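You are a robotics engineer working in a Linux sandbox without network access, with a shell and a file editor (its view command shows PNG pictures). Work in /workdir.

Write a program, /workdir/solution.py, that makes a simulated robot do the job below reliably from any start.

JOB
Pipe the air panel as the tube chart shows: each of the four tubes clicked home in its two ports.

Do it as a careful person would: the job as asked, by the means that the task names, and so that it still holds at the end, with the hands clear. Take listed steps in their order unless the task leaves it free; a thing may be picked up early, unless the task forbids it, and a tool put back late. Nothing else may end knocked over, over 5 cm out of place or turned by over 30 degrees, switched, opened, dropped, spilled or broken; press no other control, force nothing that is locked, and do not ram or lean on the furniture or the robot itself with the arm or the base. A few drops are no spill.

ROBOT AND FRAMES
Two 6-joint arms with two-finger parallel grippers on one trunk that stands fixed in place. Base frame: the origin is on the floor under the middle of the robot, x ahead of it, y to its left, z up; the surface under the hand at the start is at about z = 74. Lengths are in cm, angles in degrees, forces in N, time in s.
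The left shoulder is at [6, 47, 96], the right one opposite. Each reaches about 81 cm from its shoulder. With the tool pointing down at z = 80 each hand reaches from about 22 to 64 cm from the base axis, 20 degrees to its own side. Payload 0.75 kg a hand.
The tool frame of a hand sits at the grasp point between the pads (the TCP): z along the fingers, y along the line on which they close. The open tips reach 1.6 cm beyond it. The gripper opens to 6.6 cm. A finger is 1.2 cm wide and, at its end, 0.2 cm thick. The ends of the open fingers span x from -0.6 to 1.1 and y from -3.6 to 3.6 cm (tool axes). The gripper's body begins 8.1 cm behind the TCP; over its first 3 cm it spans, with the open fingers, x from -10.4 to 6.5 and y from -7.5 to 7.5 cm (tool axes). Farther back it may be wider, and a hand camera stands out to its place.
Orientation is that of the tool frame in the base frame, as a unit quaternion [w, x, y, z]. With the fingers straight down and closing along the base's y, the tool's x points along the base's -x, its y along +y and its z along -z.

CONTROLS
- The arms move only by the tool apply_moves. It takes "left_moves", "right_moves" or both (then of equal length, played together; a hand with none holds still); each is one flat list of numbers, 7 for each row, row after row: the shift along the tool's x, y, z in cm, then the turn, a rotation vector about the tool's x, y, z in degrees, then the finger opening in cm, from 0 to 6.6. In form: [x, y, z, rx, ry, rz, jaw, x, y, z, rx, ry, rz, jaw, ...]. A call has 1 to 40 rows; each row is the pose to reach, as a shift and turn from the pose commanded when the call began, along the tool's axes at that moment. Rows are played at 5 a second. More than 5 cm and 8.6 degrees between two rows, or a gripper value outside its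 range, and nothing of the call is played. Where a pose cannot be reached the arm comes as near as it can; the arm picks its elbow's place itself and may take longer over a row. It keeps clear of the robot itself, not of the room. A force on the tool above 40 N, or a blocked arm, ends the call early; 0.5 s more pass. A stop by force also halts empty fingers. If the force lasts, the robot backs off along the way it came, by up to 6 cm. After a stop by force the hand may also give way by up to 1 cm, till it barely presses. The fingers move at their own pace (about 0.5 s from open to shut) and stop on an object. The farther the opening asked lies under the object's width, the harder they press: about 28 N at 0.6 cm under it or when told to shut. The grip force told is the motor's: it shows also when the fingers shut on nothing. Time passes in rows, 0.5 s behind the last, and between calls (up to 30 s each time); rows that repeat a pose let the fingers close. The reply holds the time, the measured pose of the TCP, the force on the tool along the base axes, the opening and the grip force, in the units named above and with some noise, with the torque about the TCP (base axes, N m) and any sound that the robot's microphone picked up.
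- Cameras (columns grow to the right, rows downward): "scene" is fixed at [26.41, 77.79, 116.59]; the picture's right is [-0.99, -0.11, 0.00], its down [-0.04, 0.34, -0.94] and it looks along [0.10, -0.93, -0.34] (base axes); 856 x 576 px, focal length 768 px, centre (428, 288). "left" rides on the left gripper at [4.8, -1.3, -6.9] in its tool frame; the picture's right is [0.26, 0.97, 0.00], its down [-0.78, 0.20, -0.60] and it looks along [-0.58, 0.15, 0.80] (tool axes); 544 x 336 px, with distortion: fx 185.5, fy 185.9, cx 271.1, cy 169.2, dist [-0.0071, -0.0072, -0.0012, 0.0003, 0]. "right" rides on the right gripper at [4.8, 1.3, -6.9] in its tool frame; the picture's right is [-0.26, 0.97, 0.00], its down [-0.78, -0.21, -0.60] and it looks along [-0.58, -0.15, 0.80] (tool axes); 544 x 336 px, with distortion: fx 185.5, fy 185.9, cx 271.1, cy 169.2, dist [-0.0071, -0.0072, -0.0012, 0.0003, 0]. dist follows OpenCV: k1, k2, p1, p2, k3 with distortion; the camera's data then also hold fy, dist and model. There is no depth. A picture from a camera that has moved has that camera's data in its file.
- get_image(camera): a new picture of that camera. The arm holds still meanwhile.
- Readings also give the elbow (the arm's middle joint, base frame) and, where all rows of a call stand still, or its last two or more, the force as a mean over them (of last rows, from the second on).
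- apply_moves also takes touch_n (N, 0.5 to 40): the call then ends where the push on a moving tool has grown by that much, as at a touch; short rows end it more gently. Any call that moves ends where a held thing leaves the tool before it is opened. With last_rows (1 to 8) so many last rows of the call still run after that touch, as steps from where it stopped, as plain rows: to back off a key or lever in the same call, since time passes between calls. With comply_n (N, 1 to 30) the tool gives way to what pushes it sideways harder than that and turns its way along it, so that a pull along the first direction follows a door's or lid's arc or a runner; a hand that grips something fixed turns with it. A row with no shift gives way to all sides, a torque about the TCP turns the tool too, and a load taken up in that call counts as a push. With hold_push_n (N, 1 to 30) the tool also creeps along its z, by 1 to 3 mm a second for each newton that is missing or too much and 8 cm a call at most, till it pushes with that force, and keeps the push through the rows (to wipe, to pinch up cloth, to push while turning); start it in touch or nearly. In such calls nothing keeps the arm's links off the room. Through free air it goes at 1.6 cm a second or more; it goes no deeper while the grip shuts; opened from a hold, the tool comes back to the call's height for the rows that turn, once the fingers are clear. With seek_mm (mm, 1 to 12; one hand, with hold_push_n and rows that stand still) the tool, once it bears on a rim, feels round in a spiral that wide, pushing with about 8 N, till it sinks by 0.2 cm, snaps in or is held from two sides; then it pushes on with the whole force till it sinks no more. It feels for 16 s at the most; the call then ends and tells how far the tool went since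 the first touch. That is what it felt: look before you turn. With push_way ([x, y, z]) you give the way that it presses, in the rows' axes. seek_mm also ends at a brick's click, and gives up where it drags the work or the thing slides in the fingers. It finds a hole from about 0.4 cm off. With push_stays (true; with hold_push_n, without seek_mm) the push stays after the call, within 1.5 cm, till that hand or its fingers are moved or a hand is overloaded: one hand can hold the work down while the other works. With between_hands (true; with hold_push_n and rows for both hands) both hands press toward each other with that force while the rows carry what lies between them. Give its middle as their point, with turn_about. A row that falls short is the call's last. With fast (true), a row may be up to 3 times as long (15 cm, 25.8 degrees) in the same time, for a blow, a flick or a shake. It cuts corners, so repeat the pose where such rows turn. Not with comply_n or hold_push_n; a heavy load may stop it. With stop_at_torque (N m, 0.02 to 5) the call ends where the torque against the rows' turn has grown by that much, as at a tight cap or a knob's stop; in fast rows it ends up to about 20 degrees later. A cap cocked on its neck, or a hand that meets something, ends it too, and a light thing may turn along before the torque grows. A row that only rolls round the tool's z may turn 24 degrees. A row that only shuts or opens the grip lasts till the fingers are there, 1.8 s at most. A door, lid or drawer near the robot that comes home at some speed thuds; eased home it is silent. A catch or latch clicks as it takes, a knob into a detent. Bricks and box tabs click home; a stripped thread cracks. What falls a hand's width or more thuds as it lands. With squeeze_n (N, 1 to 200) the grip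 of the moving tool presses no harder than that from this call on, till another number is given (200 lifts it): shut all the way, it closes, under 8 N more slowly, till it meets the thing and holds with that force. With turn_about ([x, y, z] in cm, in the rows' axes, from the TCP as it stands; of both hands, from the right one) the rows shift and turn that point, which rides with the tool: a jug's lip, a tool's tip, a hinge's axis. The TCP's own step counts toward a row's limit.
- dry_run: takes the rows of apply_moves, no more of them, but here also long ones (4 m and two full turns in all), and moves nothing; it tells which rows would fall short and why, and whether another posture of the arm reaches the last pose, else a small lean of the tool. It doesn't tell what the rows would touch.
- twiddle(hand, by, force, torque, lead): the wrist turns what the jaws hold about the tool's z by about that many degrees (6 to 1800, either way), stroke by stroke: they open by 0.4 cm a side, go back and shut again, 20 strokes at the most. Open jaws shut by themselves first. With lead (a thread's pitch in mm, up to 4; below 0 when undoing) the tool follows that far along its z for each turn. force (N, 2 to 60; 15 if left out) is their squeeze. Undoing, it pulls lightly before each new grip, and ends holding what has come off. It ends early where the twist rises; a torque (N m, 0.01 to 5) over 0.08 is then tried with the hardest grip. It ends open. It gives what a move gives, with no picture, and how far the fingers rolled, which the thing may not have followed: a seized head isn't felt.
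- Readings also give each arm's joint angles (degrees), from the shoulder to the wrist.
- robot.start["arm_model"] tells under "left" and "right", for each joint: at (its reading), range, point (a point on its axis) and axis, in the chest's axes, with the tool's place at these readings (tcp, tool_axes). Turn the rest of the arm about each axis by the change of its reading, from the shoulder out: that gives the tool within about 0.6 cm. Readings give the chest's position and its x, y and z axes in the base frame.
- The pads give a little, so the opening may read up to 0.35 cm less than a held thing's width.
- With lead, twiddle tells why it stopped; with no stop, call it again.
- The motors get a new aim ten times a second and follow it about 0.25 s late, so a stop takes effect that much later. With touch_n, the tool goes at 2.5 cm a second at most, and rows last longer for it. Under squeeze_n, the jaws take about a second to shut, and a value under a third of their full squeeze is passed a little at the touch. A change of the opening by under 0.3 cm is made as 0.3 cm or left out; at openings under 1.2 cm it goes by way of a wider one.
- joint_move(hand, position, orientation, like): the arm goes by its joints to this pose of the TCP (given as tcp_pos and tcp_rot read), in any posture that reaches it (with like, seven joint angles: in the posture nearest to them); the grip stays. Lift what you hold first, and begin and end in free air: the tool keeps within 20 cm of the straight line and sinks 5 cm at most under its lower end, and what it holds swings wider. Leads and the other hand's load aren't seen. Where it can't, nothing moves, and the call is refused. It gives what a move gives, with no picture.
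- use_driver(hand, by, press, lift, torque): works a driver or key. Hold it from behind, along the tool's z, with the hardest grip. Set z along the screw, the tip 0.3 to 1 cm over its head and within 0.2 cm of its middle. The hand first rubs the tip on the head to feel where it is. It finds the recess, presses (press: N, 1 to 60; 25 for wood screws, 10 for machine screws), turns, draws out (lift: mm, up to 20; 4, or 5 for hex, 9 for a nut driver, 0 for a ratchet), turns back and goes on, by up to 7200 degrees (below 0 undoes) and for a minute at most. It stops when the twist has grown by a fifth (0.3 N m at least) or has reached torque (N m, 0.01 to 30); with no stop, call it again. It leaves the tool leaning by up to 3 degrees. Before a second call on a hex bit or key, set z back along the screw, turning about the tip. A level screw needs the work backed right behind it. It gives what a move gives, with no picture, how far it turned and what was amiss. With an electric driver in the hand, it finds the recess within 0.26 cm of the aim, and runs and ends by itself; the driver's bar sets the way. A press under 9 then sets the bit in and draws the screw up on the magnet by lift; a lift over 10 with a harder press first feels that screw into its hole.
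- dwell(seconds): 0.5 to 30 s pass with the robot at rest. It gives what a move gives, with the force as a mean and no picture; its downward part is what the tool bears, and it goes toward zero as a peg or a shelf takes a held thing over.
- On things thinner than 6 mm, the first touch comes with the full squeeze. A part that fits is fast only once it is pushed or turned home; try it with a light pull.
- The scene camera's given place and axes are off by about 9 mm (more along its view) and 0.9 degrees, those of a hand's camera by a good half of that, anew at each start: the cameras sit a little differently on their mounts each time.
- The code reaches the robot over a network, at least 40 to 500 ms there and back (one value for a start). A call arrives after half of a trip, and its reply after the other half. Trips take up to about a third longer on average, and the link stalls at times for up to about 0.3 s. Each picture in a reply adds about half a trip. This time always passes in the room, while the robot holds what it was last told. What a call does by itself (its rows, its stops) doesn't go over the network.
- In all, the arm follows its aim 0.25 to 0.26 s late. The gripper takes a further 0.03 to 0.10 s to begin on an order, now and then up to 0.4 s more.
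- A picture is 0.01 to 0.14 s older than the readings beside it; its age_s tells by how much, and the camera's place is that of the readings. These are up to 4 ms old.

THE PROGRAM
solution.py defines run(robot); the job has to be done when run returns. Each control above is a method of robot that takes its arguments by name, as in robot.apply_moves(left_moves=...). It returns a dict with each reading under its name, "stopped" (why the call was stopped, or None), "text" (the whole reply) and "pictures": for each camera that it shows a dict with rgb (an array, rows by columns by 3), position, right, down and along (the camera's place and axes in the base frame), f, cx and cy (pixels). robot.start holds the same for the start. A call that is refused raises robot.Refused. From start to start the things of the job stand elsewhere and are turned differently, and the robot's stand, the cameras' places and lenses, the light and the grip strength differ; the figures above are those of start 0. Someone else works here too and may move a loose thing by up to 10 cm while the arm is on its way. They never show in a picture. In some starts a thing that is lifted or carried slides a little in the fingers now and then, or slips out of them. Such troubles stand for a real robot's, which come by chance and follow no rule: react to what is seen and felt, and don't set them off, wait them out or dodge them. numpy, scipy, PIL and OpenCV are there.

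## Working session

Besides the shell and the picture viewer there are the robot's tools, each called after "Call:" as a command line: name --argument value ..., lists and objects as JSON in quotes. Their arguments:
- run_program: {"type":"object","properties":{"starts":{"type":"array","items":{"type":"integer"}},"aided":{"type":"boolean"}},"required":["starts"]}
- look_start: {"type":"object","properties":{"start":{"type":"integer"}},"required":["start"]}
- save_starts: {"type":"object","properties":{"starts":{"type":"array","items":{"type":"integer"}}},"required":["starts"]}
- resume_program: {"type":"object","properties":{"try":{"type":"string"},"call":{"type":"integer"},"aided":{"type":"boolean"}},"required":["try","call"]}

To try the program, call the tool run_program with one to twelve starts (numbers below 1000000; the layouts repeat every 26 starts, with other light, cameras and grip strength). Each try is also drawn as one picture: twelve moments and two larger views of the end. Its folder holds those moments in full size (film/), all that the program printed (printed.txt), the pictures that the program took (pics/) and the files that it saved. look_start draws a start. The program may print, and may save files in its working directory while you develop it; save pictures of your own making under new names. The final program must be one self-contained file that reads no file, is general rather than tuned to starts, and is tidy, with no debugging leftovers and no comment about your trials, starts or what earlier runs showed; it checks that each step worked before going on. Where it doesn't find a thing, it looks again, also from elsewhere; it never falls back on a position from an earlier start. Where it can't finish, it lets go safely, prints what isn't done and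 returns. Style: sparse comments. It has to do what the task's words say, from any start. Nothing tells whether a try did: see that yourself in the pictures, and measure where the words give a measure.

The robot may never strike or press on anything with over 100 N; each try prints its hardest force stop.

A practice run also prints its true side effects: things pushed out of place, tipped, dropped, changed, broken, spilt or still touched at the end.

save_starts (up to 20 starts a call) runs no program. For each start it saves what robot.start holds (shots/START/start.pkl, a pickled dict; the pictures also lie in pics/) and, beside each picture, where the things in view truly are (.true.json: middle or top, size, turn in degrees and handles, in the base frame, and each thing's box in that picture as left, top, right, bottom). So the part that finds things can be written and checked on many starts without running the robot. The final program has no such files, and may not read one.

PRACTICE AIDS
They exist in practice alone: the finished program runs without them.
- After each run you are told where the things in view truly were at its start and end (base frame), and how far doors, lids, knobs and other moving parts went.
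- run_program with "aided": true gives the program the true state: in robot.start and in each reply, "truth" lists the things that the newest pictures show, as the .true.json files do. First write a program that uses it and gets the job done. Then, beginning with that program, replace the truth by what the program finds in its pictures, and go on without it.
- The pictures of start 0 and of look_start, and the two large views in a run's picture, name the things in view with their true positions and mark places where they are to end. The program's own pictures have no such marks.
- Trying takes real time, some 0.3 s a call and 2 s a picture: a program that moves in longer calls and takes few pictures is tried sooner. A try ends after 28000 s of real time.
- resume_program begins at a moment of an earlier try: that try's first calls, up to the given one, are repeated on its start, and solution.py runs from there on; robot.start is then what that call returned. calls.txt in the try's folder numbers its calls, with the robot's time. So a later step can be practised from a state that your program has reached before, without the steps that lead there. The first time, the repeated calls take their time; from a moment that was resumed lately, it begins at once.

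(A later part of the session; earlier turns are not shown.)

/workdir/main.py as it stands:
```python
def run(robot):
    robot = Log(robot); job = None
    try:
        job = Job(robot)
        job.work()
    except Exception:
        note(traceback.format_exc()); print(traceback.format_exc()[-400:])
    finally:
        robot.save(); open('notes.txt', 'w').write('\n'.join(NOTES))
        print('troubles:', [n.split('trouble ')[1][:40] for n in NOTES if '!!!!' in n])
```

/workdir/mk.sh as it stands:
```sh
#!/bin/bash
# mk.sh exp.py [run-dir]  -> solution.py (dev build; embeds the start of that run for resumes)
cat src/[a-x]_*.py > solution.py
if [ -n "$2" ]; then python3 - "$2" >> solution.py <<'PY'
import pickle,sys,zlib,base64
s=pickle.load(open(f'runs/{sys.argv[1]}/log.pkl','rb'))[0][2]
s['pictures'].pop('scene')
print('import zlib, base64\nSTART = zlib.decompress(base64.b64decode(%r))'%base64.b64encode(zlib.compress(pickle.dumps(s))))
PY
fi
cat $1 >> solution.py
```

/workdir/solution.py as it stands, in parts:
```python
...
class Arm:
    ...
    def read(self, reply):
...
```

```bash
cd /workdir && cat src/f_room.py src/g_find.py
```

```text
def prism(outline, half_width, step=1.5):
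    """Points all over a body with this x-z outline."""
    corners = np.array(outline, float)
    ring = np.vstack([np.linspace(a, b, int(np.linalg.norm(b - a) / step) + 1, endpoint=False)
                      for a, b in zip(corners, np.roll(corners, -1, 0))])
    return np.array([[x, y, z] for y in np.linspace(-half_width, half_width, int(2 * half_width / step) + 2) for x, z in ring])


HAND_BODY = np.vstack([prism([(-10.6, -9.5), (-11.8, -11.7), (-8.0, -13.7), (-3.5, -13.5), (-3.5, -11.5), (-6.8, -11.3)], 2.1),
                       prism([(-2.6, -8.1), (1.2, -8.1), (2.4, -9.8), (-3.3, -9.8)], 6.5),
                       prism([(-3.3, -11), (2, -11), (2.3, -23), (-2.6, -23)], 2.8, 2.5)])
HAND_CAMERA = prism([(5.3, -6.9), (6.4, -8.3), (5.1, -9.3), (3.9, -7.9)], 0.9, 1.0)


def hand_points(arm, opening):
    """Points on the hand in the tool frame, and the margin that each should keep."""
    fingers = []
    for side in (-1, 1):
        corners = finger(opening, side)
        fingers += [corners[:4] + t * (corners[4:] - corners[:4]) for t in (0, 0.15, 0.3, 0.5, 0.75)] + [finger_root(opening, side)]
    points = np.vstack([*fingers, HAND_BODY, HAND_CAMERA + [0, 1.5 * arm.sign, 0]])
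    return points, np.minimum(0.08 * np.linalg.norm(points[:, [0, 2]] - [-0.16, 1.64], axis=1), 1.5)


def box_distance(P, x0, x1, y0, y1, top):
    d = np.stack([np.maximum(x0 - P[..., 0], P[..., 0] - x1), np.maximum(y0 - P[..., 1], P[..., 1] - y1), P[..., 2] - top], -1)
    return np.linalg.norm(np.maximum(d, 0), axis=-1) + np.minimum(d.max(-1), 0)


def clearance(panel, X, spare=None):
    """Distance from points to the bench and all that stands on it, but for the port that is spared."""
    P = panel.local(X)
    boxes = [(*PLATE, PLATE_TOP), (-1.6, 0.3, -12.0, -9.0, 77.0), (6.9, 8.9, -22.0, -17.0, 77.0),
             (-25, 30, -90, -39, 76.5), (-1, 7, -48, -40.5, 84), (-22, 9, 34, 62, 78)] + [(*b, BLOCK_TOP) for b in BLOCKS]
    d = [P[..., 2] - TABLE, np.maximum((13.5 + 0.5 * (P[..., 2] - TABLE) - P[..., 0]) * 0.89, np.abs(P[..., 1] + 14) - 42)]
    d += [box_distance(P, *box) for box in boxes]
    for name, (x, y) in PORTS.items():
        if name != spare:
            d.append(box_distance(P, x - 0.7, x + 0.7, y - 0.7, y + 0.7, MOUTH + 3.0 * (name in panel.filled)))
    return np.min(d, 0)


def grip_point(slant, bite):
    """Where the middle of a plug's body lies in the tool frame, its stem slanted from the fingers' line."""
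    s, c = np.sin(np.radians(slant)), np.cos(np.radians(slant))
    return (0.82 * s + 1.64 * c - 0.7) * np.array([s, 0, c]) + (0.16 * c + 1.64 * s - bite) * np.array([-c, 0, s])


def grip_pose(plug, slant, side, bite):
    """The tool's pose on a plug; the fingers' tips pass its axis by the bite, towards this side."""
    s, c = np.sin(np.radians(slant)), np.cos(np.radians(slant))
    d = unit(side - (side @ plug.a) * plug.a)
    x, z = s * plug.a - c * d, c * plug.a + s * d
    R = np.column_stack([x, np.cross(z, x), z])
    return plug.c - R @ grip_point(slant, bite), R


def approach(slant):
    """The way, in the tool frame, on which the hand comes to a plug: across it and along the camera's sight."""
    return unit([-np.cos(np.radians(slant)) - 0.58, 0, np.sin(np.radians(slant)) + 0.8])


def upright_pose(held, azimuth, tip):
    """The tool's pose that puts a held plug's tip there, stem down."""
    y = unit(np.eye(3)[1] - held.a[1] * held.a)
    side = np.cross(UP, heading(azimuth))
    R = np.column_stack([np.cross(side, -UP), side, -UP]) @ np.array([np.cross(y, held.a), y, held.a])
    return tip - R @ held.at(TIP), R


def arch(first, second):
    """Points on the bow that a tube makes between its plugs, and in the opening under it."""
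    t = np.linspace(0, 1, 21)[:, None]
    a, b = first.at(-BODY_HALF), second.at(-BODY_HALF)
    for h in range(2, 24):
        bow = (1 - t) ** 2 * (a + 2 * t * a - 3 * t * h * first.a) + t ** 2 * (3 * b - 2 * t * b - 3 * (1 - t) * h * second.a)
        if np.linalg.norm(np.diff(bow, axis=0), axis=1).sum() > TUBE_LENGTH - 0.5:
            break
    return np.vstack([bow + k * (a + t * (b - a) - bow) for k in np.linspace(0, 1, 7)])


def line(start, end, step=3.0):
    turn = rotvec(end[1] @ start[1].T)
    n = int(np.ceil(max(np.linalg.norm(end[0] - start[0]) / step, np.degrees(np.linalg.norm(turn)) / 6) - 0.01))
    return [(start[0] + (end[0] - start[0]) * t, rot(turn * t) @ start[1]) for t in np.arange(1, n + 1) / max(n, 1)]


def route(arm, stops):
    """Readings that lead through these true poses on straight lines, while the wrist turns joint by joint; none out of reach."""
    poses, a = [arm.aim], arm.aim[0]
    qa = arm.q if arm.inverse(*arm.aim) is None else arm.inverse(*arm.aim)
    for stop in stops:
        b, R = arm.as_read(*stop)
        qb = arm.inverse(b, R)
        if arm.slack(qb) < 0:
            if stop is stops[-1]:
                return []
            continue
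        n = int(max(np.linalg.norm(b - a) / 3, np.abs(qb - qa).max() / 6) + 0.9)
        for t in np.arange(1, n + 1) / n:
            swing, turned = arm.forward(qa + t * (qb - qa))[:2]
            straight = a + t * (b - a)
            swing[2] = max(swing[2], straight[2])
            options = [straight + k * (swing - straight) for k in np.linspace(0, 1, 6)]
            poses.append((next((p for p in options if arm.slack(arm.inverse(p, turned)) > 0.5), swing), turned))
        a, qa = b, qb
    return [pose for start, end in zip(poses, poses[1:]) for pose in line(start, end, 3.5)] + poses[-1:]
def thick_spots(view, mask):
    """Pixels at which a colour is too thick to be a tube on the table."""
    solid = cv2.morphologyEx((mask > 0.5).astype(np.uint8), cv2.MORPH_CLOSE, np.ones((2, 2), np.uint8))
    width = cv2.GaussianBlur(cv2.distanceTransform(solid, cv2.DIST_L2, 5), (0, 0), 1.0)
    px = np.argwhere((width >= ndimage.maximum_filter(width, 5)) & (width > 1.3))[:, ::-1].astype(float)
    radius = BODY_R * view.f[0] / np.maximum(view.depth(view.on_level(px, TABLE + BODY_R)), 3)
    spots = []
    for i in np.argsort(-sample(width, px) / radius):
        if sample(width, px[i]) > 0.5 * radius[i] and all(np.linalg.norm(px[i] - s) > 1.2 * radius[i] for s in spots):
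            spots.append(px[i])
    return np.reshape(spots[:40], (-1, 2))


def likeness(view, mask, c, a):
    """Up to 1: how much the picture shows a body at each c, with the tube behind it and no colour ahead."""
    ray = unit(c - view.p)
    side = unit(np.cross(a, ray))
    ahead = np.cross(ray, side)
    slope = np.abs(np.sum(a * ray, 1, keepdims=True))
    half = BODY_HALF * np.sqrt(1 - slope ** 2) + BODY_R * slope

    def seen(*places):
        X = np.array([c + (k * half + gap) * ahead + s * y * side for k, gap, y in places for s in (-1, 1)])
        return sample(mask, view.project(X))

    body = seen((0, 0, 0.52), (0.6, 0, 0.5), (-0.6, 0, 0.48), (0.8, 0, 0.2), (-0.8, 0, 0.2)).mean(0)
    flank = seen((0, 0, 1.1), (0.6, 0, 1.1), (-0.6, 0, 1.1), (-1, -0.5, 0.75)).mean(0)
    front = seen((1, 0.4, 0.15), (1, 0.4, 0.5), (1, 1.0, 0.15)).mean(0)
    tail = (seen((-1, -0.45, 0.12)).max(0) + seen((-1, -1.1, 0.18)).max(0)) / 2
    return body - 0.8 * flank - 0.7 * front - 0.3 * (1 - tail)


def in_field(panel, X):
    P = panel.local(X)
    return (X[:, 0] > 15) & (np.abs(P[:, 1] - 1) < 42) & (X[:, 2] < 95) & (clearance(panel, X) > 0.1)


def find_plugs(panel, views, colour, rng):
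    """The loose plugs of a colour that the pictures show, the clearest first."""
    masks = []
    for view in views:
        mask = view.share(colour).copy()
        for name in PORTS:
            if colour in ('blue', panel.filled.get(name)) and view.depth(panel.port(name)) > 3:
                top = MOUTH + 2.7 * (panel.filled.get(name) == colour)
                view.paint(mask, cylinder(panel.port(name, COLLAR_FOOT - 0.1), panel.port(name, top + 0.1), 0.95), 0)
        masks.append(mask)
    rays = [view.ray(thick_spots(view, mask)) for view, mask in zip(views, masks)]
    places = [view.p + d * (TABLE + BODY_R - view.p[2]) / np.minimum(d[:, 2:], -0.01) for view, d in zip(views, rays)]
    for i, j in itertools.combinations(range(len(views)), 2):
        a, b, base = rays[i][:, None], rays[j][None], views[j].p - views[i].p
        n = np.cross(a, b)
        s, t = (np.sum(np.cross(base, d) * n, -1, keepdims=True) / np.maximum(np.sum(n * n, -1, keepdims=True), 1e-6) for d in (b, a))
        first, second = views[i].p + s * a, views[j].p + t * b
        meet = (np.linalg.norm(first - second, axis=-1) < 1.0) & (first[..., 2] > TABLE + 1.1) & (np.minimum(s, t)[..., 0] > 6)
        places.append((first + second)[meet] / 2)
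    places = np.vstack(places)
    places = places[in_field(panel, places)]

    def score(c, a, sight):
        lowest = np.minimum(c[:, 2] - BODY_HALF * np.abs(a[:, 2]) - BODY_R * np.hypot(a[:, 0], a[:, 1]), c[:, 2] + TIP * a[:, 2] - STEM_R)
        total = -0.8 * np.maximum(TABLE - 0.15 - lowest, 0) - 0.25 * np.maximum(np.abs(a[:, 2]), a[:, 2] * 2) - 0.15 * np.clip(lowest - TABLE, 0, 1)
        for view, mask, shown in zip(views, masks, sight):
            if shown:
                total = total + np.maximum(likeness(view, mask, c, a) - 0.3, -0.12)
        return total

    ways = np.array([heading(h) * np.cos(t) + UP * np.sin(t) for t in np.radians([0, -30, -60, 30]) for h in range(0, 360, 15)])
    found = []
    for place in places:
        sight = [panel.in_sight(view, place[None] + 0.4 * UP)[0] for view in views]
        c, a = np.tile(place, (len(ways), 1)), ways
        for spread in (1.0, 0.6, 0.3, 0):
            values = score(c, a, sight)
            k = values.argmax()
            if values[k] < -0.1 or not spread:
                break
            c = np.vstack([c[k], c[k] + spread * rng.normal(size=(150, 3)) * [0.4, 0.4, 0.2 if len(views) > 1 else 0.1]])
            a = unit(np.vstack([a[k], a[k] + spread * rng.normal(size=(150, 3)) * 0.25]))
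        found.append((c[k:k + 1], a[k:k + 1], sight))
    plugs = []
    while found and len(plugs) < 2:
        values = [score(*f)[0] for f in found]
        c, a, _ = found.pop(int(np.argmax(values)))
        if max(values) < 0.22:
            break
        plugs.append(Plug(colour, c[0], a[0]))
        plugs[-1].cover = max(values)
        for view, mask in zip(views, masks):
            if view.depth(c[0]) > 3:
                view.paint(mask, plugs[-1].body(), 0)
    return [settled(panel, plug) for plug in plugs]


def settled(panel, plug):
    """A plug that is nearly level and nearly down lies flat."""
    rest = plug.c[2] - clearance(panel, plug.c) + BODY_R
    if rest < PLATE_TOP + BODY_R + 0.01 and abs(plug.a[2]) + (plug.c[2] - rest) / 1.2 < 0.28:
        plug.c[2], plug.a = max(rest, TABLE + BODY_R), unit(plug.a * [1, 1, 0])
    return plug


def find_again(plug, view, rng, spread):
    """The plug as one close picture shows it, or None. Such a picture tells little of its pitch, which is kept."""
    ray, mask = unit(plug.c - view.p), view.share(plug.colour)
    normal = UP if plug.a[2] == 0 else ray
    c, a = plug.c, plug.a
    for scale, count in ((spread, 3000), (0.25, 300)):
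        shifts = scale * rng.normal(size=(count, 3))
        cs = c + shifts - 0.8 * np.outer(shifts @ normal, normal)
        axes = rot(np.outer(rng.normal(size=count), normal) * min(0.4 * scale, 0.25)) @ a
        values = likeness(view, mask, cs, axes) - 0.05 * np.linalg.norm(cs - plug.c, axis=1) - 0.003 * angle(axes, plug.a)
        c, a = cs[values.argmax()], axes[values.argmax()]
    prior, pitch = firmness(1.0, 15), unit(np.cross(a, normal))
    prior[:3, :3] += np.outer(normal, normal) / 0.35 ** 2
    prior[3:, 3:] += np.outer(pitch, pitch) / np.radians(1.0) ** 2
    fit = Plug(plug.colour, c - (c - plug.c) @ normal * normal, a).fitted([view], prior, (6, 4, 3, 2, 2))
    if plug.a[2] == 0:
        fit.a = unit(fit.a * [1, 1, 0])
    return fit if fit.cover > 0.35 else None
```

```bash
cd /workdir && cat src/h_plan.py
```

```text
SLANTS, ROLLS = (52, 60, 68, 76), (0, -15, 15, -30, 30, -50, 50, -75, 75, -105, 105, -140, 140)
BITE, GAPE, TAIL = 0.75, 2.6, 19.5
Plan = collections.namedtuple('Plan', 'cost arm plug slant side port')


def in_grip(colour, slant):
    return Plug(colour, grip_point(slant, BITE), [np.sin(np.radians(slant)), 0, np.cos(np.radians(slant))])


class Planner:
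    """Weighs the ways to take a plug and to stand it in a port; the lower the cost, the safer the way."""

    def __init__(self, panel, arms, eye):
        self.panel, self.arms, self.eye = panel, arms, eye
        self.shapes = {arm: hand_points(arm, GAPE) for arm in arms}
        self.failures, self.used = [], []
        self.update([], {})

    def update(self, views, loose):
        """Takes in a survey: its pictures, and the loose plugs of each colour."""
        self.views, self.places, self.bows = views, {}, {}
        for colour in CHART:
            ends = [self.panel.seated(name, colour) for name in self.panel.ports(colour, True)]
            if ends:
                self.bows[colour] = arch(*(ends + loose.get(colour, []) + ends)[:2])

    def tubes(self, colour=None, free=None, own=None):
        """The standing tubes. That of this colour counts only away from the plug that is to be free, or as given."""
        bows = [bow for c, bow in self.bows.items() if c != colour]
        own = self.bows.get(colour) if own is None else own
        if free is not None and own is not None:
            bows.append(own[np.linalg.norm((own - free.c) * [1, 1, 0.3], axis=1) > 5])
        return cKDTree(np.vstack([np.zeros((1, 3))] + bows))

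    def hazards(self, arm, poses, tubes, spare=None):
        """For each pose: the hand's least gap beyond its margins, and the cost of all that it comes too near."""
        points, margin = self.shapes[arm]
        X = np.array([p + points @ R.T for p, R in poses])
        tips = points[:, 2] > 0.5
        gap = (clearance(self.panel, X + 0.5 * tips[:, None] * UP, spare) - np.where(tips, 0.1, margin)).min(1)
        tangle = np.maximum(2.2 - tubes.query(X, distance_upper_bound=3)[0], 0).sum(1)
        stand = np.maximum(np.minimum(19 - X[..., 0], 89 - X[..., 2]), 0).max(1)
        return gap, 4 * np.maximum(0.3 - gap, 0) + 0.1 * tangle + 1.5 * stand

    def pose_cost(self, arm, p, R, back, tubes, spare=None):
        slack = arm.slack(arm.reach(p - 0.5 * UP, R))
        slack = min(slack, arm.slack(arm.reach(p + back, R))) if slack > 3 else slack
        if slack <= 3:
            return np.inf
        gap, cost = self.hazards(arm, [(p, R)], tubes, spare)
        return np.inf if gap[0] < -0.2 else 8 / slack + cost[0]

    def allows(self, arm, p, R, spare=None):
        """Whether a pose near a planned one will still do."""
        return arm.slack(arm.reach(p, R)) > 0.5 and self.hazards(arm, [(p + 0.4 * UP, R)], self.tubes(), spare)[0][0] > -0.7

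    def path_cost(self, arm, poses, tubes):
        gap, cost = self.hazards(arm, poses, tubes)
        cost += 0.03 + 10 * np.maximum(-0.5 - gap, 0)
        if arm.held:
            X = np.array([[p + R @ arm.held.at(t) for t in (-BODY_HALF, TIP)] for p, R in poses])
            cost += 3 * np.maximum(1.2 - np.minimum(clearance(self.panel, X), tubes.query(X)[0]), 0).max(1)
            for name in self.panel.ports(arm.held.colour, True):
                cost += 2 * np.maximum(np.linalg.norm(X[:, 0] - self.panel.port(name, HOME + 3), axis=1) - 22, 0)
        return cost.sum()

    def bite(self, plug, slant, side):
        """How far the fingers' tips can pass the plug's axis."""
        p, R = grip_pose(plug, slant, side, BITE)
        tips = np.vstack([finger(GAPE - 0.5, s)[:4] for s in (-1, 1)])
        return BITE + min(clearance(self.panel, p + tips @ R.T).min() - 0.05, 0)

    def grips(self, arm, plug, slants, rolls, tubes):
        """(cost, slant, side) for each way in which the arm can take the plug."""
        down = unit(plug.a[2] * plug.a - UP + [1e-3, 0, 0])
        for roll, slant in itertools.product(rolls, slants):
            side = rot(plug.a * np.radians(roll)) @ down
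            bite = self.bite(plug, slant, side)
            if bite > 0.38:
                p, R = grip_pose(plug, slant, side, bite)
                cost = self.pose_cost(arm, p, R, -6 * R @ approach(slant), tubes)
                if cost < np.inf:
                    yield cost + 5 * (BITE - bite) + abs(roll) / 50 + (slant - SLANTS[0]) / 20, slant, side

    def place(self, arm, held, port):
        """The cost of the best azimuth at which to stand a held plug in a port, and that azimuth."""
        mouth, here, best = self.panel.port(port), self.panel.seated(port, held.colour), (np.inf, None)
        bows = [arch(self.panel.seated(name, held.colour), here) for name in self.panel.ports(held.colour, True)]
        tubes = self.tubes(held.colour, here, *bows[:1]) if bows else self.tubes(held.colour)
        for azimuth in range(-110, 111, 5):
            p, R = upright_pose(held, azimuth, mouth - UP)
            cost = self.pose_cost(arm, p, R, 6 * UP - 4 * heading(azimuth), tubes, port)
            if cost < best[0]:
                cost += np.clip((angle(heading(azimuth), (self.eye - mouth) * [1, 1, 0]) - 85) / 10, 0, 2.5)
                cost += 0.1 * max(32 - arm.reach(p, R)[4], 0) + (abs(azimuth) / 90) ** 2
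                best = min(best, (cost, azimuth), key=lambda way: way[0])
        return best

    def place_cost(self, arm, colour, slant, port):
        if (arm, slant, port) not in self.places:
            self.places[arm, slant, port] = self.place(arm, in_grip(colour, slant), port)[0]
        return self.places[arm, slant, port]

    def prospect(self, plug, port):
        """What it would cost to take a plug from this place to the port."""
        tubes = self.tubes(plug.colour)
        return min([10] + [cost + self.place_cost(arm, plug.colour, slant, port) for arm in self.arms
                           for cost, slant, _ in self.grips(arm, plug, SLANTS[:3], (0, -30, 30), tubes)])

    def crowding(self, plug):
        """The cost of other tubes that lie on the plug or where the fingers go."""
        side = unit(np.cross(UP, plug.a))
        X = np.array([plug.at(t) + y * side + z * UP for t in (-0.6, 0, 0.6, 1.2) for y, z in
                      ((-1.6, -0.4), (-1.1, -0.4), (0, 0.8), (1.1, -0.4), (1.6, -0.4))])
        others = [np.max([sample(view.share(c), view.project(X)) for c in CHART if c != plug.colour], 0)[view.shows(X)]
                  for view in self.views]
        return 15 * min((seen.mean() for seen in others if len(seen) > 15), default=0)

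    def setbacks(self, arm, plug, slant, side):
        return sum(1 + (past.arm is arm) * (1.5 + (past.slant == slant) + (past.side @ side > 0.98)) for past in self.failures
                   if past.plug.colour == plug.colour and np.linalg.norm(past.plug.c - plug.c) < 3)

    def tail_cost(self, tail, first, second):
        """What the second plug will cost once the tube stands in the first port: it comes to lean on its stem."""
        foot = self.panel.port(first, TABLE + 1.5)
        way = unit((tail.c - foot) * [1, 1, 0] - [3, 0, 0])
        return np.mean([self.prospect(Plug(tail.colour, foot + TAIL * rot(UP * turn / 4) @ way, rot(UP * turn) @ way - 0.5 * UP), second)
                        for turn in (-0.6, 0, 0.6)])

    def direct(self, plugs):
        """The ways to seat one of these plugs, which are of one tube."""
        plans = []
        for plug in plugs:
            ports, tubes = self.panel.ports(plug.colour, False), self.tubes(plug.colour, plug)
            grips = [(arm, *grip) for arm in self.arms for grip in self.grips(arm, plug, SLANTS, ROLLS, tubes)]
            for port in ports if grips else ():
                base = self.crowding(plug) + 2 * max(0.8 - plug.cover, 0)
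                for other in set(ports) - {port}:
                    base += 1.5 * (PORTS[port][0] > 0) + min([7] + [self.tail_cost(t, port, other) for t in plugs if t is not plug])
                    base -= min([8] + [self.place_cost(arm, plug.colour, SLANTS[0], other) for arm in self.arms])
                plans += [Plan(base + cost + self.place_cost(arm, plug.colour, slant, port) + self.setbacks(arm, plug, slant, side),
                               arm, plug, slant, side, port) for arm, cost, slant, side in grips]
        return [plan for plan in plans if plan.cost < np.inf]

    def rest(self, arm, held, start):
        """The cost of the best place on the table at which to lay a held plug, and the tool's pose for it."""
        colour, key, best = held.colour, ('rests', held.colour), (np.inf, None, None)
        free = self.panel.ports(colour, False)
        if key not in self.places:
            centre = self.panel.port((self.panel.ports(colour, True) + free)[0], TABLE + BODY_R)
            targets = [(Plug(colour, centre + TAIL * heading(bearing), heading(bearing + turn)), abs(turn) / 25)
                       for bearing in range(110, 251, 10) for turn in (-25, 0, 25)]
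            self.places[key] = [(cost + self.crowding(t) + min(self.prospect(t, port) for port in free), t)
                                for t, cost in targets if clearance(self.panel, t.c + 4 * UP) > 3.6]
        tubes = self.tubes(colour)
        for cost, target in self.places[key]:
            R = grip_pose(target, held.slant(), -UP, BITE)[1]
            p = target.c + 0.4 * UP - R @ held.c
            cost += self.pose_cost(arm, p, R, 6 * UP, tubes) + np.linalg.norm(p - start) / 30
            cost += sum(2 for c in self.used if np.linalg.norm(c - p) < 4)
            best = min(best, (cost, p, R), key=lambda way: way[0])
        return best

    def relays(self, plugs):
        """The ways to lay one of these plugs where it is easier to take."""
        plans = []
        for arm, plug, slant in itertools.product(self.arms, plugs, (52, 65, 78, 90, 105)):
            grips = list(self.grips(arm, plug, [slant], ROLLS, self.tubes(plug.colour, plug)))
            base = self.crowding(plug) + self.rest(arm, in_grip(plug.colour, slant), plug.c)[0] if grips else 0
            plans += [Plan(base + cost + self.setbacks(arm, plug, slant, side) + 2, arm, plug, slant, side, None) for cost, _, side in grips]
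        return [plan for plan in plans if plan.cost < np.inf]


def next_spot(misses, azimuth, spread):
    """Where, beside the port's reckoned middle, the hole most likely is after these tries met its rim."""
    u, v = (g.ravel() for g in np.meshgrid(np.linspace(-0.7, 0.7, 29), np.linspace(-0.4, 0.4, 17)))
    spots = np.outer(u, heading(azimuth)) + np.outer(v, heading(azimuth + 90))

    def catch(X):
        return 0.9 * np.exp(-(np.linalg.norm((spots[:, None] - X)[..., :2], axis=-1) / 0.16) ** 3)

    chance = (1 + (u / spread) ** 2 / 4 + (v / 0.08) ** 2 / 4) ** -3 * np.prod(1 - catch(np.reshape(misses, (-1, 3))), 1)
    return spots[np.argmax(chance @ catch(spots))]
```

```bash
cd /workdir && cat src/i_job.py
```

```text
FINGER_HEEL = np.array([0.82, 0, 1.64])
SURVEYS = [(30, 16, 102, 0, 0), (34, 24, 100, 35, 0), (30, 17, 100, 0, 20), (26, 22, 98, -20, 0)]


class Job:
    def __init__(self, robot):
        self.robot, self.rng = robot, np.random.default_rng(0)
        self.arms = [Arm(robot, side) for side in ('left', 'right')]
        self.panel, self.clicked, self.presses = None, set(), collections.Counter()

    def locate(self):
        """Finds the panel, and the errors of all three cameras."""
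        scene = View(self.robot.start['pictures']['scene'])
        views = [View(self.robot.start['pictures'][arm.side]) for arm in self.arms]
        for arm, view in zip(self.arms, views):
            arm.calibrate([(view, arm.opening)])
        for _ in range(4):
            self.panel, self.scene_error = find_panel(scene, self.rng)
            if self.panel:
                break
            for arm in self.arms:
                arm.play(route(arm, [self.aside(arm)]))
            scene, views = View(self.robot.get_image(camera='scene')['pictures']['scene']), None
        else:
            raise Trouble('the panel was not found')
        self.planner = Planner(self.panel, self.arms, scene.p)
        shifts = []
        for variant in range(len(SURVEYS)):
            if variant or not views:
                self.overlook(variant)
                views = [arm.picture() for arm in self.arms]
            for arm, view in zip(self.arms, views):
                probe = copy.copy(arm)
                probe.spread = arm.spread + np.diag([0] * 6 + [2, 2, 0])
                if probe.register(probe.place(view), self.panel, self.rng) >= 30:
                    shifts.append((probe.p - arm.p) * [1, 1, 0])
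            if shifts:
                self.panel.origin -= np.mean(shifts, 0)
                self.scene_error[:3] -= np.mean(shifts, 0)
                break
        for arm, view in zip(self.arms, views):
            good = arm.register(arm.place(view), self.panel, self.rng)
            note('init', arm.side, good, arm.p - arm.read_p)
        note('panel', self.panel.origin, np.degrees(self.panel.R[1, 0]), self.scene_error)
        return [scene.moved(self.scene_error), *views]

    def scene(self):
        return View(self.robot.get_image(camera='scene')['pictures']['scene']).moved(self.scene_error)

    def look(self, arm):
        view = arm.picture()
        p = arm.p  # DEV
        good = arm.register(view, self.panel, self.rng)
        note('  look', arm.side, good, arm.p - p)
        return view

    def travel(self, arm, arrivals, heights, tubes):
        """Goes by the safest of several paths: up, away from the panel, across, and through one of these lists of stops."""
        paths, shifts = [], [np.zeros(3)]
        if arm.p[2] < 95:
            shifts += [np.array([min(self.panel.origin[0] - 17 - arm.p[0], -3), 0, 0]), -9 * unit(arm.R[:, 2] * [1, 1, 0])]
        for height, shift, stops in itertools.product(heights, shifts, arrivals):
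            low, high = (arm.p + UP * max(z - arm.p[2], 0) for z in (85.5, height))
            over = stops[0][0] + UP * max(height - stops[0][0][2], 0)
            poses = route(arm, [(low, arm.R), (low + shift, arm.R), (high + shift, arm.R), (over, stops[0][1]), *stops])
            if poses:
                paths.append((self.planner.path_cost(arm, poses, tubes), poses))
        paths.sort(key=lambda path: path[0])
        if not paths:
            raise Trouble('out of reach')
        note('  path', np.array([path[0] for path in paths[:6]]), len(paths[0][1]))
        arm.play(next((poses for cost, poses in paths if cost < paths[0][0] + 10 and arm.can(poses)), paths[0][1]))

    def aside(self, arm):
        return np.array([26.0, -36 * arm.sign, 112]), tool_axes(20 * arm.sign, 0)

    def overlook(self, variant):
        """Takes both hands up over the bench, open."""
        x, y, z, azimuth, lean = SURVEYS[variant % len(SURVEYS)]
        for arm in sorted(self.arms, key=lambda a: a.p[2]):
            pose = np.array([x, 0.5 * self.panel.origin[1] - y * arm.sign, z]), tool_axes(azimuth * arm.sign, lean)
            for _ in range(3):
                try:
                    self.travel(arm, [[pose]], (94, 99), self.planner.tubes())
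                    if arm.jaw < 6.6:
                        arm.grip(6.6, 1)
                    break
                except Trouble as trouble:
                    note('!!!! trouble overlook', trouble)
                    self.withdraw(arm)
            if not arm.aim_known:
                arm.restate_aim()

    def survey(self, variant):
        self.overlook(variant)
        return [self.scene()] + [self.look(arm) for arm in self.arms]

    def inspect(self, views):
        """Checks that the plugs still stand in their ports."""
        for port, colour in list(self.panel.filled.items()):
            plug = self.panel.seated(port, colour)
            X = np.array([plug.at(t) for t in np.linspace(-0.9, 0.7, 6)])
            shares = [{c: sample(view.share(c), view.project(X)).mean() for c in CHART} for view in views if view.shows(X).all()]
            fit = plug.fitted(views, firmness([0.15, 0.15, 0.5], 4), (4, 3, 2, 2))
            note('  seat', port, np.array([s[colour] for s in shares]), np.array([sum(s.values()) for s in shares]), fit.c - plug.c, fit.agreed)
            if any(sum(s.values()) < 0.3 for s in shares) and not any(s[colour] > 0.7 for s in shares):
                note('!!!! trouble gone', port)
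                del self.panel.filled[port]
                self.clicked -= set(CHART[colour])

    def choose(self, views):
        """The best next way with a loose plug; a begun tube goes first, and then the one whose port lies behind the others."""
        missing = {colour: len(self.panel.ports(colour, False)) for colour in CHART}
        loose = {colour: find_plugs(self.panel, views, colour, self.rng)[:n] for colour, n in missing.items() if n}
        for colour, plugs in loose.items(): note('found', colour, *[(p.c, p.a, round(p.cover, 2)) for p in plugs])  # DEV
        self.planner.update(views, loose)
        delays = {colour: 0 if missing[colour] == 1 else 20 * (1 in missing.values()) + 15 * (colour != 'red' and 'red' in loose)
                  + 3 * (colour == 'yellow' and 'blue' in loose) for colour in loose}
        plans = []
        for colour in sorted(loose, key=delays.get):
            if all(plan.cost > delays[colour] + 1 for plan in plans):
                found = self.planner.direct(loose[colour])
                if all(plan.cost > 8 for plan in found):
                    found += self.planner.relays(loose[colour])
                plans += [plan._replace(cost=plan.cost + delays[colour]) for plan in found]
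        for plan in sorted(plans, key=lambda plan: plan.cost)[:30]:
            p, R = grip_pose(plan.plug, plan.slant, plan.side, BITE)
            if plan.arm.can(route(plan.arm, [(p + [-0.7, 0, 6], R), (p - [0.7, 0, 0], R)]) or [plan.arm.aim]):
                return plan
        return None

    def pick(self, arm, plug, slant, side):
        """Takes a plug by its body and lifts it."""
        bite, way = self.planner.bite(plug, slant, side), approach(slant)
        p, R = grip_pose(plug, slant, side, bite)
        arm.jaw = 4.0
        self.travel(arm, [[(p - 5.5 * R @ way, R)]], (93, 99), self.planner.tubes(plug.colour, plug))
        level = plug.c[2]
        for spread in (1.3, 0.6, 0.6, 0.6, 0.6):
            plug = find_again(plug, self.look(arm), self.rng, spread)
            if plug is None:
                raise Trouble('the plug is not where it was')
            p, R = grip_pose(plug, slant, side, bite)
            off = R.T @ (p - arm.p) - 2.2 * way
            note('  plug', plug.c, plug.a, plug.cover, 'off', off, np.degrees(rotvec(R @ arm.R.T)))
            if np.linalg.norm(off) < 0.8 and np.linalg.norm(rotvec(R @ arm.R.T)) < 0.1:
                break
            if not self.planner.allows(arm, p + max(level - plug.c[2], 0) * UP, R):
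                raise Trouble('the plug cannot be taken this way')
            arm.jaw = GAPE
            arm.steer(p - 2.2 * R @ way, R)
        else:
            raise Trouble('the hand did not settle at the plug')
        point, way = grip_point(slant, bite), R @ way
        if abs(off[1]) > 0.2:
            arm.creep(point, plug.c - 1.9 * way)
        arm.steer(p - 0.5 * way, R)
        note('  down', arm.at(point) - plug.c)
        if bite < BITE:
            arm.creep(point, plug.c + 0.05 * UP, 2.0)
        else:
            arm.creep(point, plug.c)
        note('  down', arm.at(point) - plug.c, arm.force)
        arm.grip(0)
        note('  grip', arm.opening)
        if not 1.1 < arm.opening < 1.6:
            raise Trouble('the fingers missed the plug')
        arm.held = Plug(plug.colour, arm.R.T @ (plug.c - arm.p) * [1, 0, 1], arm.R.T @ plug.a * [1, 0, 1])
        arm.steer(arm.p - way + 2 * UP, arm.R)
        self.check_hold(arm, [self.look(arm)])
        arm.held.spread = 1.0

    def check_hold(self, arm, views):
        """Brings the knowledge of how the plug lies in the hand up to date."""
        if arm.opening < 1.0:
            arm.held = None
            raise Trouble('the plug left the fingers')
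        held, views = arm.held, [arm.on_held(view) for view in views]
        prior, reaches = firmness([0.5, 0.05, 0.5], [2, 10, 2]), (9, 6, 4, 3, 2, 2)
        fit = held.fitted(views[:1], prior, reaches)
        if fit.cover < 0.55:
            slid = [Plug(held.colour, held.at(along), rot([0, turn, 0]) @ held.a).fitted(views[:1], prior, reaches)
                    for along in (-1, 0, 1) for turn in (-0.45, 0, 0.45)]
            fit = max([fit] + slid, key=lambda f: f.cover + 0.15 * (f is fit))
        note('  held', fit.c, fit.slant(), fit.cover, arm.opening)
        if fit.cover < 0.22:
            raise Trouble('the plug is not well held')
        fit.spread, sight = 0.22, unit(fit.c - views[0].p)
        if len(views) > 1:
            both = [Plug(fit.colour, fit.c + d * sight, fit.a).fitted(views, prior, (5, 4, 3, 2, 2, 2), (0.15, 1.5)) for d in (0, -0.4, 0.4)]
            both = max(both, key=lambda f: f.agreed[1])
            note('  both', both.c, both.slant(), both.cover, both.agreed)
            if both.agreed[1] >= 14:
                fit, fit.spread = both, 0.09
        change = fit.at(TIP) - held.at(TIP)
        if fit.spread < 0.1 and held.spread < 0.1 and np.linalg.norm(change) < 0.2:
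            fit.c, fit.a = 0.4 * fit.c + 0.6 * held.c, unit(0.4 * fit.a + 0.6 * held.a)
        if fit.spread < 0.1 or held.spread > 0.3 or np.linalg.norm(change) > 0.6 or np.linalg.norm(np.cross(change, sight)) > 0.25:
            arm.held = fit
        dev_truth(self, arm, arm.held)  # DEV

    def lay(self, arm):
        """Lays the held plug on the table."""
        cost, p, R = self.planner.rest(arm, arm.held, arm.p)
        note('lay', cost, p)
        if p is None:
            raise Trouble('there is no place to lay the plug')
        self.planner.used.append(p)
        self.travel(arm, [[(p + 2.5 * UP, R)]], (85, 90), self.planner.tubes(arm.held.colour))
        self.look(arm)
        arm.steer(p + 0.2 * UP, R)
        arm.release(GAPE)
        self.withdraw(arm)

    def insert(self, arm, port):
        """Feels the held plug's stem into the port, as far as it goes without force."""
        cost, azimuth = self.planner.place(arm, arm.held, port)
        note('insert', port, azimuth, cost)
        if azimuth is None:
            raise Trouble('the port cannot be reached with this grip')
        mouth, misses, turns = self.panel.port(port), [], 0
        p, R = upright_pose(arm.held, azimuth, mouth + 2.5 * UP)
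        gates = [[(p - back * heading(azimuth) + rise * UP, R), (p + 1.5 * UP, R), (p, R)] for back, rise in ((7, 2.5), (13, 3.5))]
        self.travel(arm, gates, (85, 91), self.planner.tubes(arm.held.colour))
        for _ in range(22):
            self.check_hold(arm, [self.look(arm), self.scene()])
            held, tip = arm.held, arm.held.at(TIP)
            slide = held.c - grip_point(held.slant(), BITE)
            along, bite = slide @ held.a, BITE + slide @ np.cross(np.eye(3)[1], held.a)
            tilt = angle(arm.R @ held.a, -UP)
            note('  tip', arm.at(tip) - mouth, 'tilt', tilt, 'along', along, 'bite', bite)
            if not (36 < held.slant() < 84 and -0.7 < along < 0.9 and bite > 0.3 - held.spread):
                raise Trouble('the plug has slid in the fingers')
            if not self.planner.allows(arm, *upright_pose(held, azimuth, mouth - UP), port):
                raise Trouble('the port cannot be reached with this grip')
            if arm.at(tip)[2] > MOUTH + 1.9 or tilt > 4 + turns:
                arm.steer(*upright_pose(held, azimuth, mouth + 1.1 * UP))
                turns += 0.7
                continue
            landed = self.peck(arm, tip, mouth + next_spot(misses, azimuth, held.spread))
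            if MOUTH - 1.35 < arm.at(tip)[2] < MOUTH - 0.55:
                self.check_hold(arm, [self.look(arm), self.scene()])
                tip = arm.held.at(TIP)
                note('  in', arm.at(tip) - mouth, angle(arm.R @ arm.held.a, -UP))
                if arm.at(tip)[2] < MOUTH - 0.55 and np.linalg.norm((arm.at(tip) - mouth)[:2]) < 0.45 + arm.held.spread:
                    return
            if arm.at(tip)[2] > MOUTH - 0.25:
                misses.append(landed - mouth)
            arm.creep(tip, np.r_[arm.at(tip)[:2], MOUTH + 0.6])
        raise Trouble('the stem did not go in')

    def peck(self, arm, tip, spot):
        """Lowers the stem's tip on a spot, and on into the hole if it is there. Tells where it came down."""
        for near in (0.06, 0.06, 0.07, 0.09, 0.12):
            off = arm.at(tip) - spot
            if np.linalg.norm(off[:2]) < near and 0.05 < off[2] < 0.5:
                break
            arm.creep(tip, spot + (0.3 + 0.3 * min(np.linalg.norm(off[:2]), 1)) * UP)
            note('    at', arm.at(tip) - spot)
        arm.creep(tip, spot - 0.05 * UP, 2.5)
        landed = arm.at(tip)
        note('   peck', landed - spot, arm.force)
        if landed[2] > MOUTH - 0.15:
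            arm.creep(tip, landed, 5.0)
            note('    more', arm.at(tip) - spot, arm.force)
        for force in (2, 3, 4, 5, 7):
            depth = MOUTH - arm.at(tip)[2]
            if not 0.2 < depth < 0.88:
                break
            arm.creep(tip, np.r_[(landed[:2] + arm.at(tip)[:2]) / 2, MOUTH - min(depth + 0.3, 1.0)], force)
            note('    in', arm.at(tip) - spot, arm.force)
        return landed

    def standing(self, arm, port, colour):
        """The plug in the port as the hand's camera shows it between the open fingers, or None."""
        view, home = self.look(arm), self.panel.seated(port, colour)
        fits = [Plug(colour, home.at(-rise), -UP).fitted([view], firmness([0.2, 0.2, 0.6], 6)) for rise in (0, 0.6)]
        fit = max(fits, key=lambda f: f.cover)
        note('  stands', fit.c - home.c, fit.a, fit.cover)
        return fit if fit.cover > 0.3 and np.linalg.norm((fit.at(TIP) - home.c)[:2]) < 0.6 else None

    def click(self, arm, port, colour):
        """Shuts the fingers loosely round the tube and presses on the plug's shoulder till it snaps home."""
        self.presses[port] += 1
        goal = self.panel.port(port, HOME + BODY_HALF + 0.4) + 0.08 * unit(arm.R[:, 2] * [1, 1, 0])
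        for attempt in range(4):
            arm.steer(goal + 0.9 * UP - arm.R @ FINGER_HEEL, arm.R)
            plug = self.standing(arm, port, colour)
            if plug is None:
                raise Trouble('the plug does not stand in the port')
            self.panel.filled[port] = colour
            if attempt and plug.c[2] < HOME + 0.15:
                return self.clicked.add(port)
            shoulder = np.r_[goal[:2], max(plug.c[2], HOME + 0.3) + BODY_HALF]
            for _ in range(4):
                off = shoulder + 0.55 * UP - arm.at(FINGER_HEEL)
                note('  heel', off)
                if np.linalg.norm(off[:2]) < 0.13 and off[2] < 0.25:
                    break
                arm.creep(FINGER_HEEL, shoulder + 0.55 * UP)
            arm.grip(0.55, 3)
            arm.creep(FINGER_HEEL, shoulder, 3.0)
            for force in (10, 17, 22, 26, 29):
                if arm.snapped or arm.at(FINGER_HEEL)[2] < goal[2] - 1.2:
                    break
                arm.creep(FINGER_HEEL, np.r_[goal[:2], arm.at(FINGER_HEEL)[2]], force)
                note('  press', force, arm.at(FINGER_HEEL) - goal, arm.force, arm.opening)
            arm.creep(FINGER_HEEL, arm.at(FINGER_HEEL) + 0.3 * UP)
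            arm.grip(GAPE)
            if arm.snapped:
                self.standing(arm, port, colour)  # DEV
                return self.clicked.add(port)
        raise Trouble('the plug did not click')

    def press_again(self, port):
        """Goes back to a plug that stands in its port but is not known to be home."""
        colour = self.panel.filled[port]
        held = in_grip(colour, SLANTS[0])
        (_, azimuth), arm = min(((self.planner.place(arm, held, port), arm) for arm in self.arms), key=lambda way: way[0][0])
        note('==== again', port, arm.side, azimuth)
        if azimuth is None:
            self.presses[port] += 1
            return
        self.make_room(arm)
        p, R = upright_pose(held, azimuth, self.panel.port(port) + 1.5 * UP)
        arm.jaw, arm.snapped = GAPE, False
        self.travel(arm, [[(p - 12 * heading(azimuth) + 3 * UP, R), (p - 4 * heading(azimuth), R)]], (93, 99), self.planner.tubes())
        self.look(arm)
        self.click(arm, port, colour)
        self.withdraw(arm)

    def make_room(self, arm):
        other = self.arms[arm is self.arms[0]]
        self.travel(other, [[self.aside(other)]], (99,), self.planner.tubes())

    def withdraw(self, arm):
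        """Draws the open fingers off whatever they stand round."""
        back = -arm.R @ approach(SLANTS[0])
        try:
            arm.play(route(arm, [(arm.p + 4 * back + UP, arm.R), (arm.p + 7 * back + 3 * UP, arm.R)])
                     or route(arm, [(arm.p + 3 * back + UP, arm.R)]) or route(arm, [(arm.p + 4 * UP, arm.R)]))
        except Trouble as trouble:
            note('!!!! trouble withdraw', trouble)

    def pipe(self, plan):
        arm, colour = plan.arm, plan.plug.colour
        note('==== pipe', arm.side, colour, plan.plug.c, plan.slant, plan.side, plan.port, plan.cost)
        self.make_room(arm)
        self.pick(arm, plan.plug, plan.slant, plan.side)
        if plan.port is None:
            self.planner.failures.append(plan)
            return self.lay(arm)
        arm.snapped = False
        self.insert(arm, plan.port)
        arm.creep(np.zeros(3), arm.p, 1.0)
        arm.release(GAPE)
        self.click(arm, plan.port, colour)
        self.withdraw(arm)

    def recover(self):
        """Lays down what a hand holds, and frees the fingers."""
        for arm in self.arms:
            for step in (self.lay, lambda a: a.release(GAPE), self.withdraw):
                try:
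                    if arm.p[2] < 95 and (step != self.lay or arm.held and arm.opening > 1.0):
                        step(arm)
                except Trouble as trouble:
                    note('!!!! trouble recover', trouble)

    def work(self):
        views, looks = self.locate(), 0
        for _ in range(60):
            if self.robot.t > CAP: break  # DEV
            self.inspect(views)
            plan = self.choose(views)
            unsure = [port for port in self.panel.filled if port not in self.clicked and self.presses[port] < 4]
            if not unsure and (len(self.panel.filled) == len(PORTS) or plan is None and looks >= 2 * len(SURVEYS)):
                break
            if not unsure and (plan is None or plan.cost > 15 and looks < 2):
                looks += 1
                views = self.survey(looks) + views[1:3]
                continue
            try:
                self.press_again(unsure[0]) if unsure else self.pipe(plan)
            except Trouble as trouble:
                note('!!!! trouble', trouble)
                if unsure:
                    self.presses[unsure[0]] += 1
                else:
                    self.planner.failures.append(plan)
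                self.recover()
            views, looks = self.survey(0), 0
        print('not clicked:', [name for name in PORTS if name not in self.clicked])
```

```bash
cd /workdir && echo "CAP = 1200" >> src/x_log.py && ./mk.sh main.py && python3 -c "import ast;ast.parse(open('solution.py').read())"
```

```text
(no output)
```

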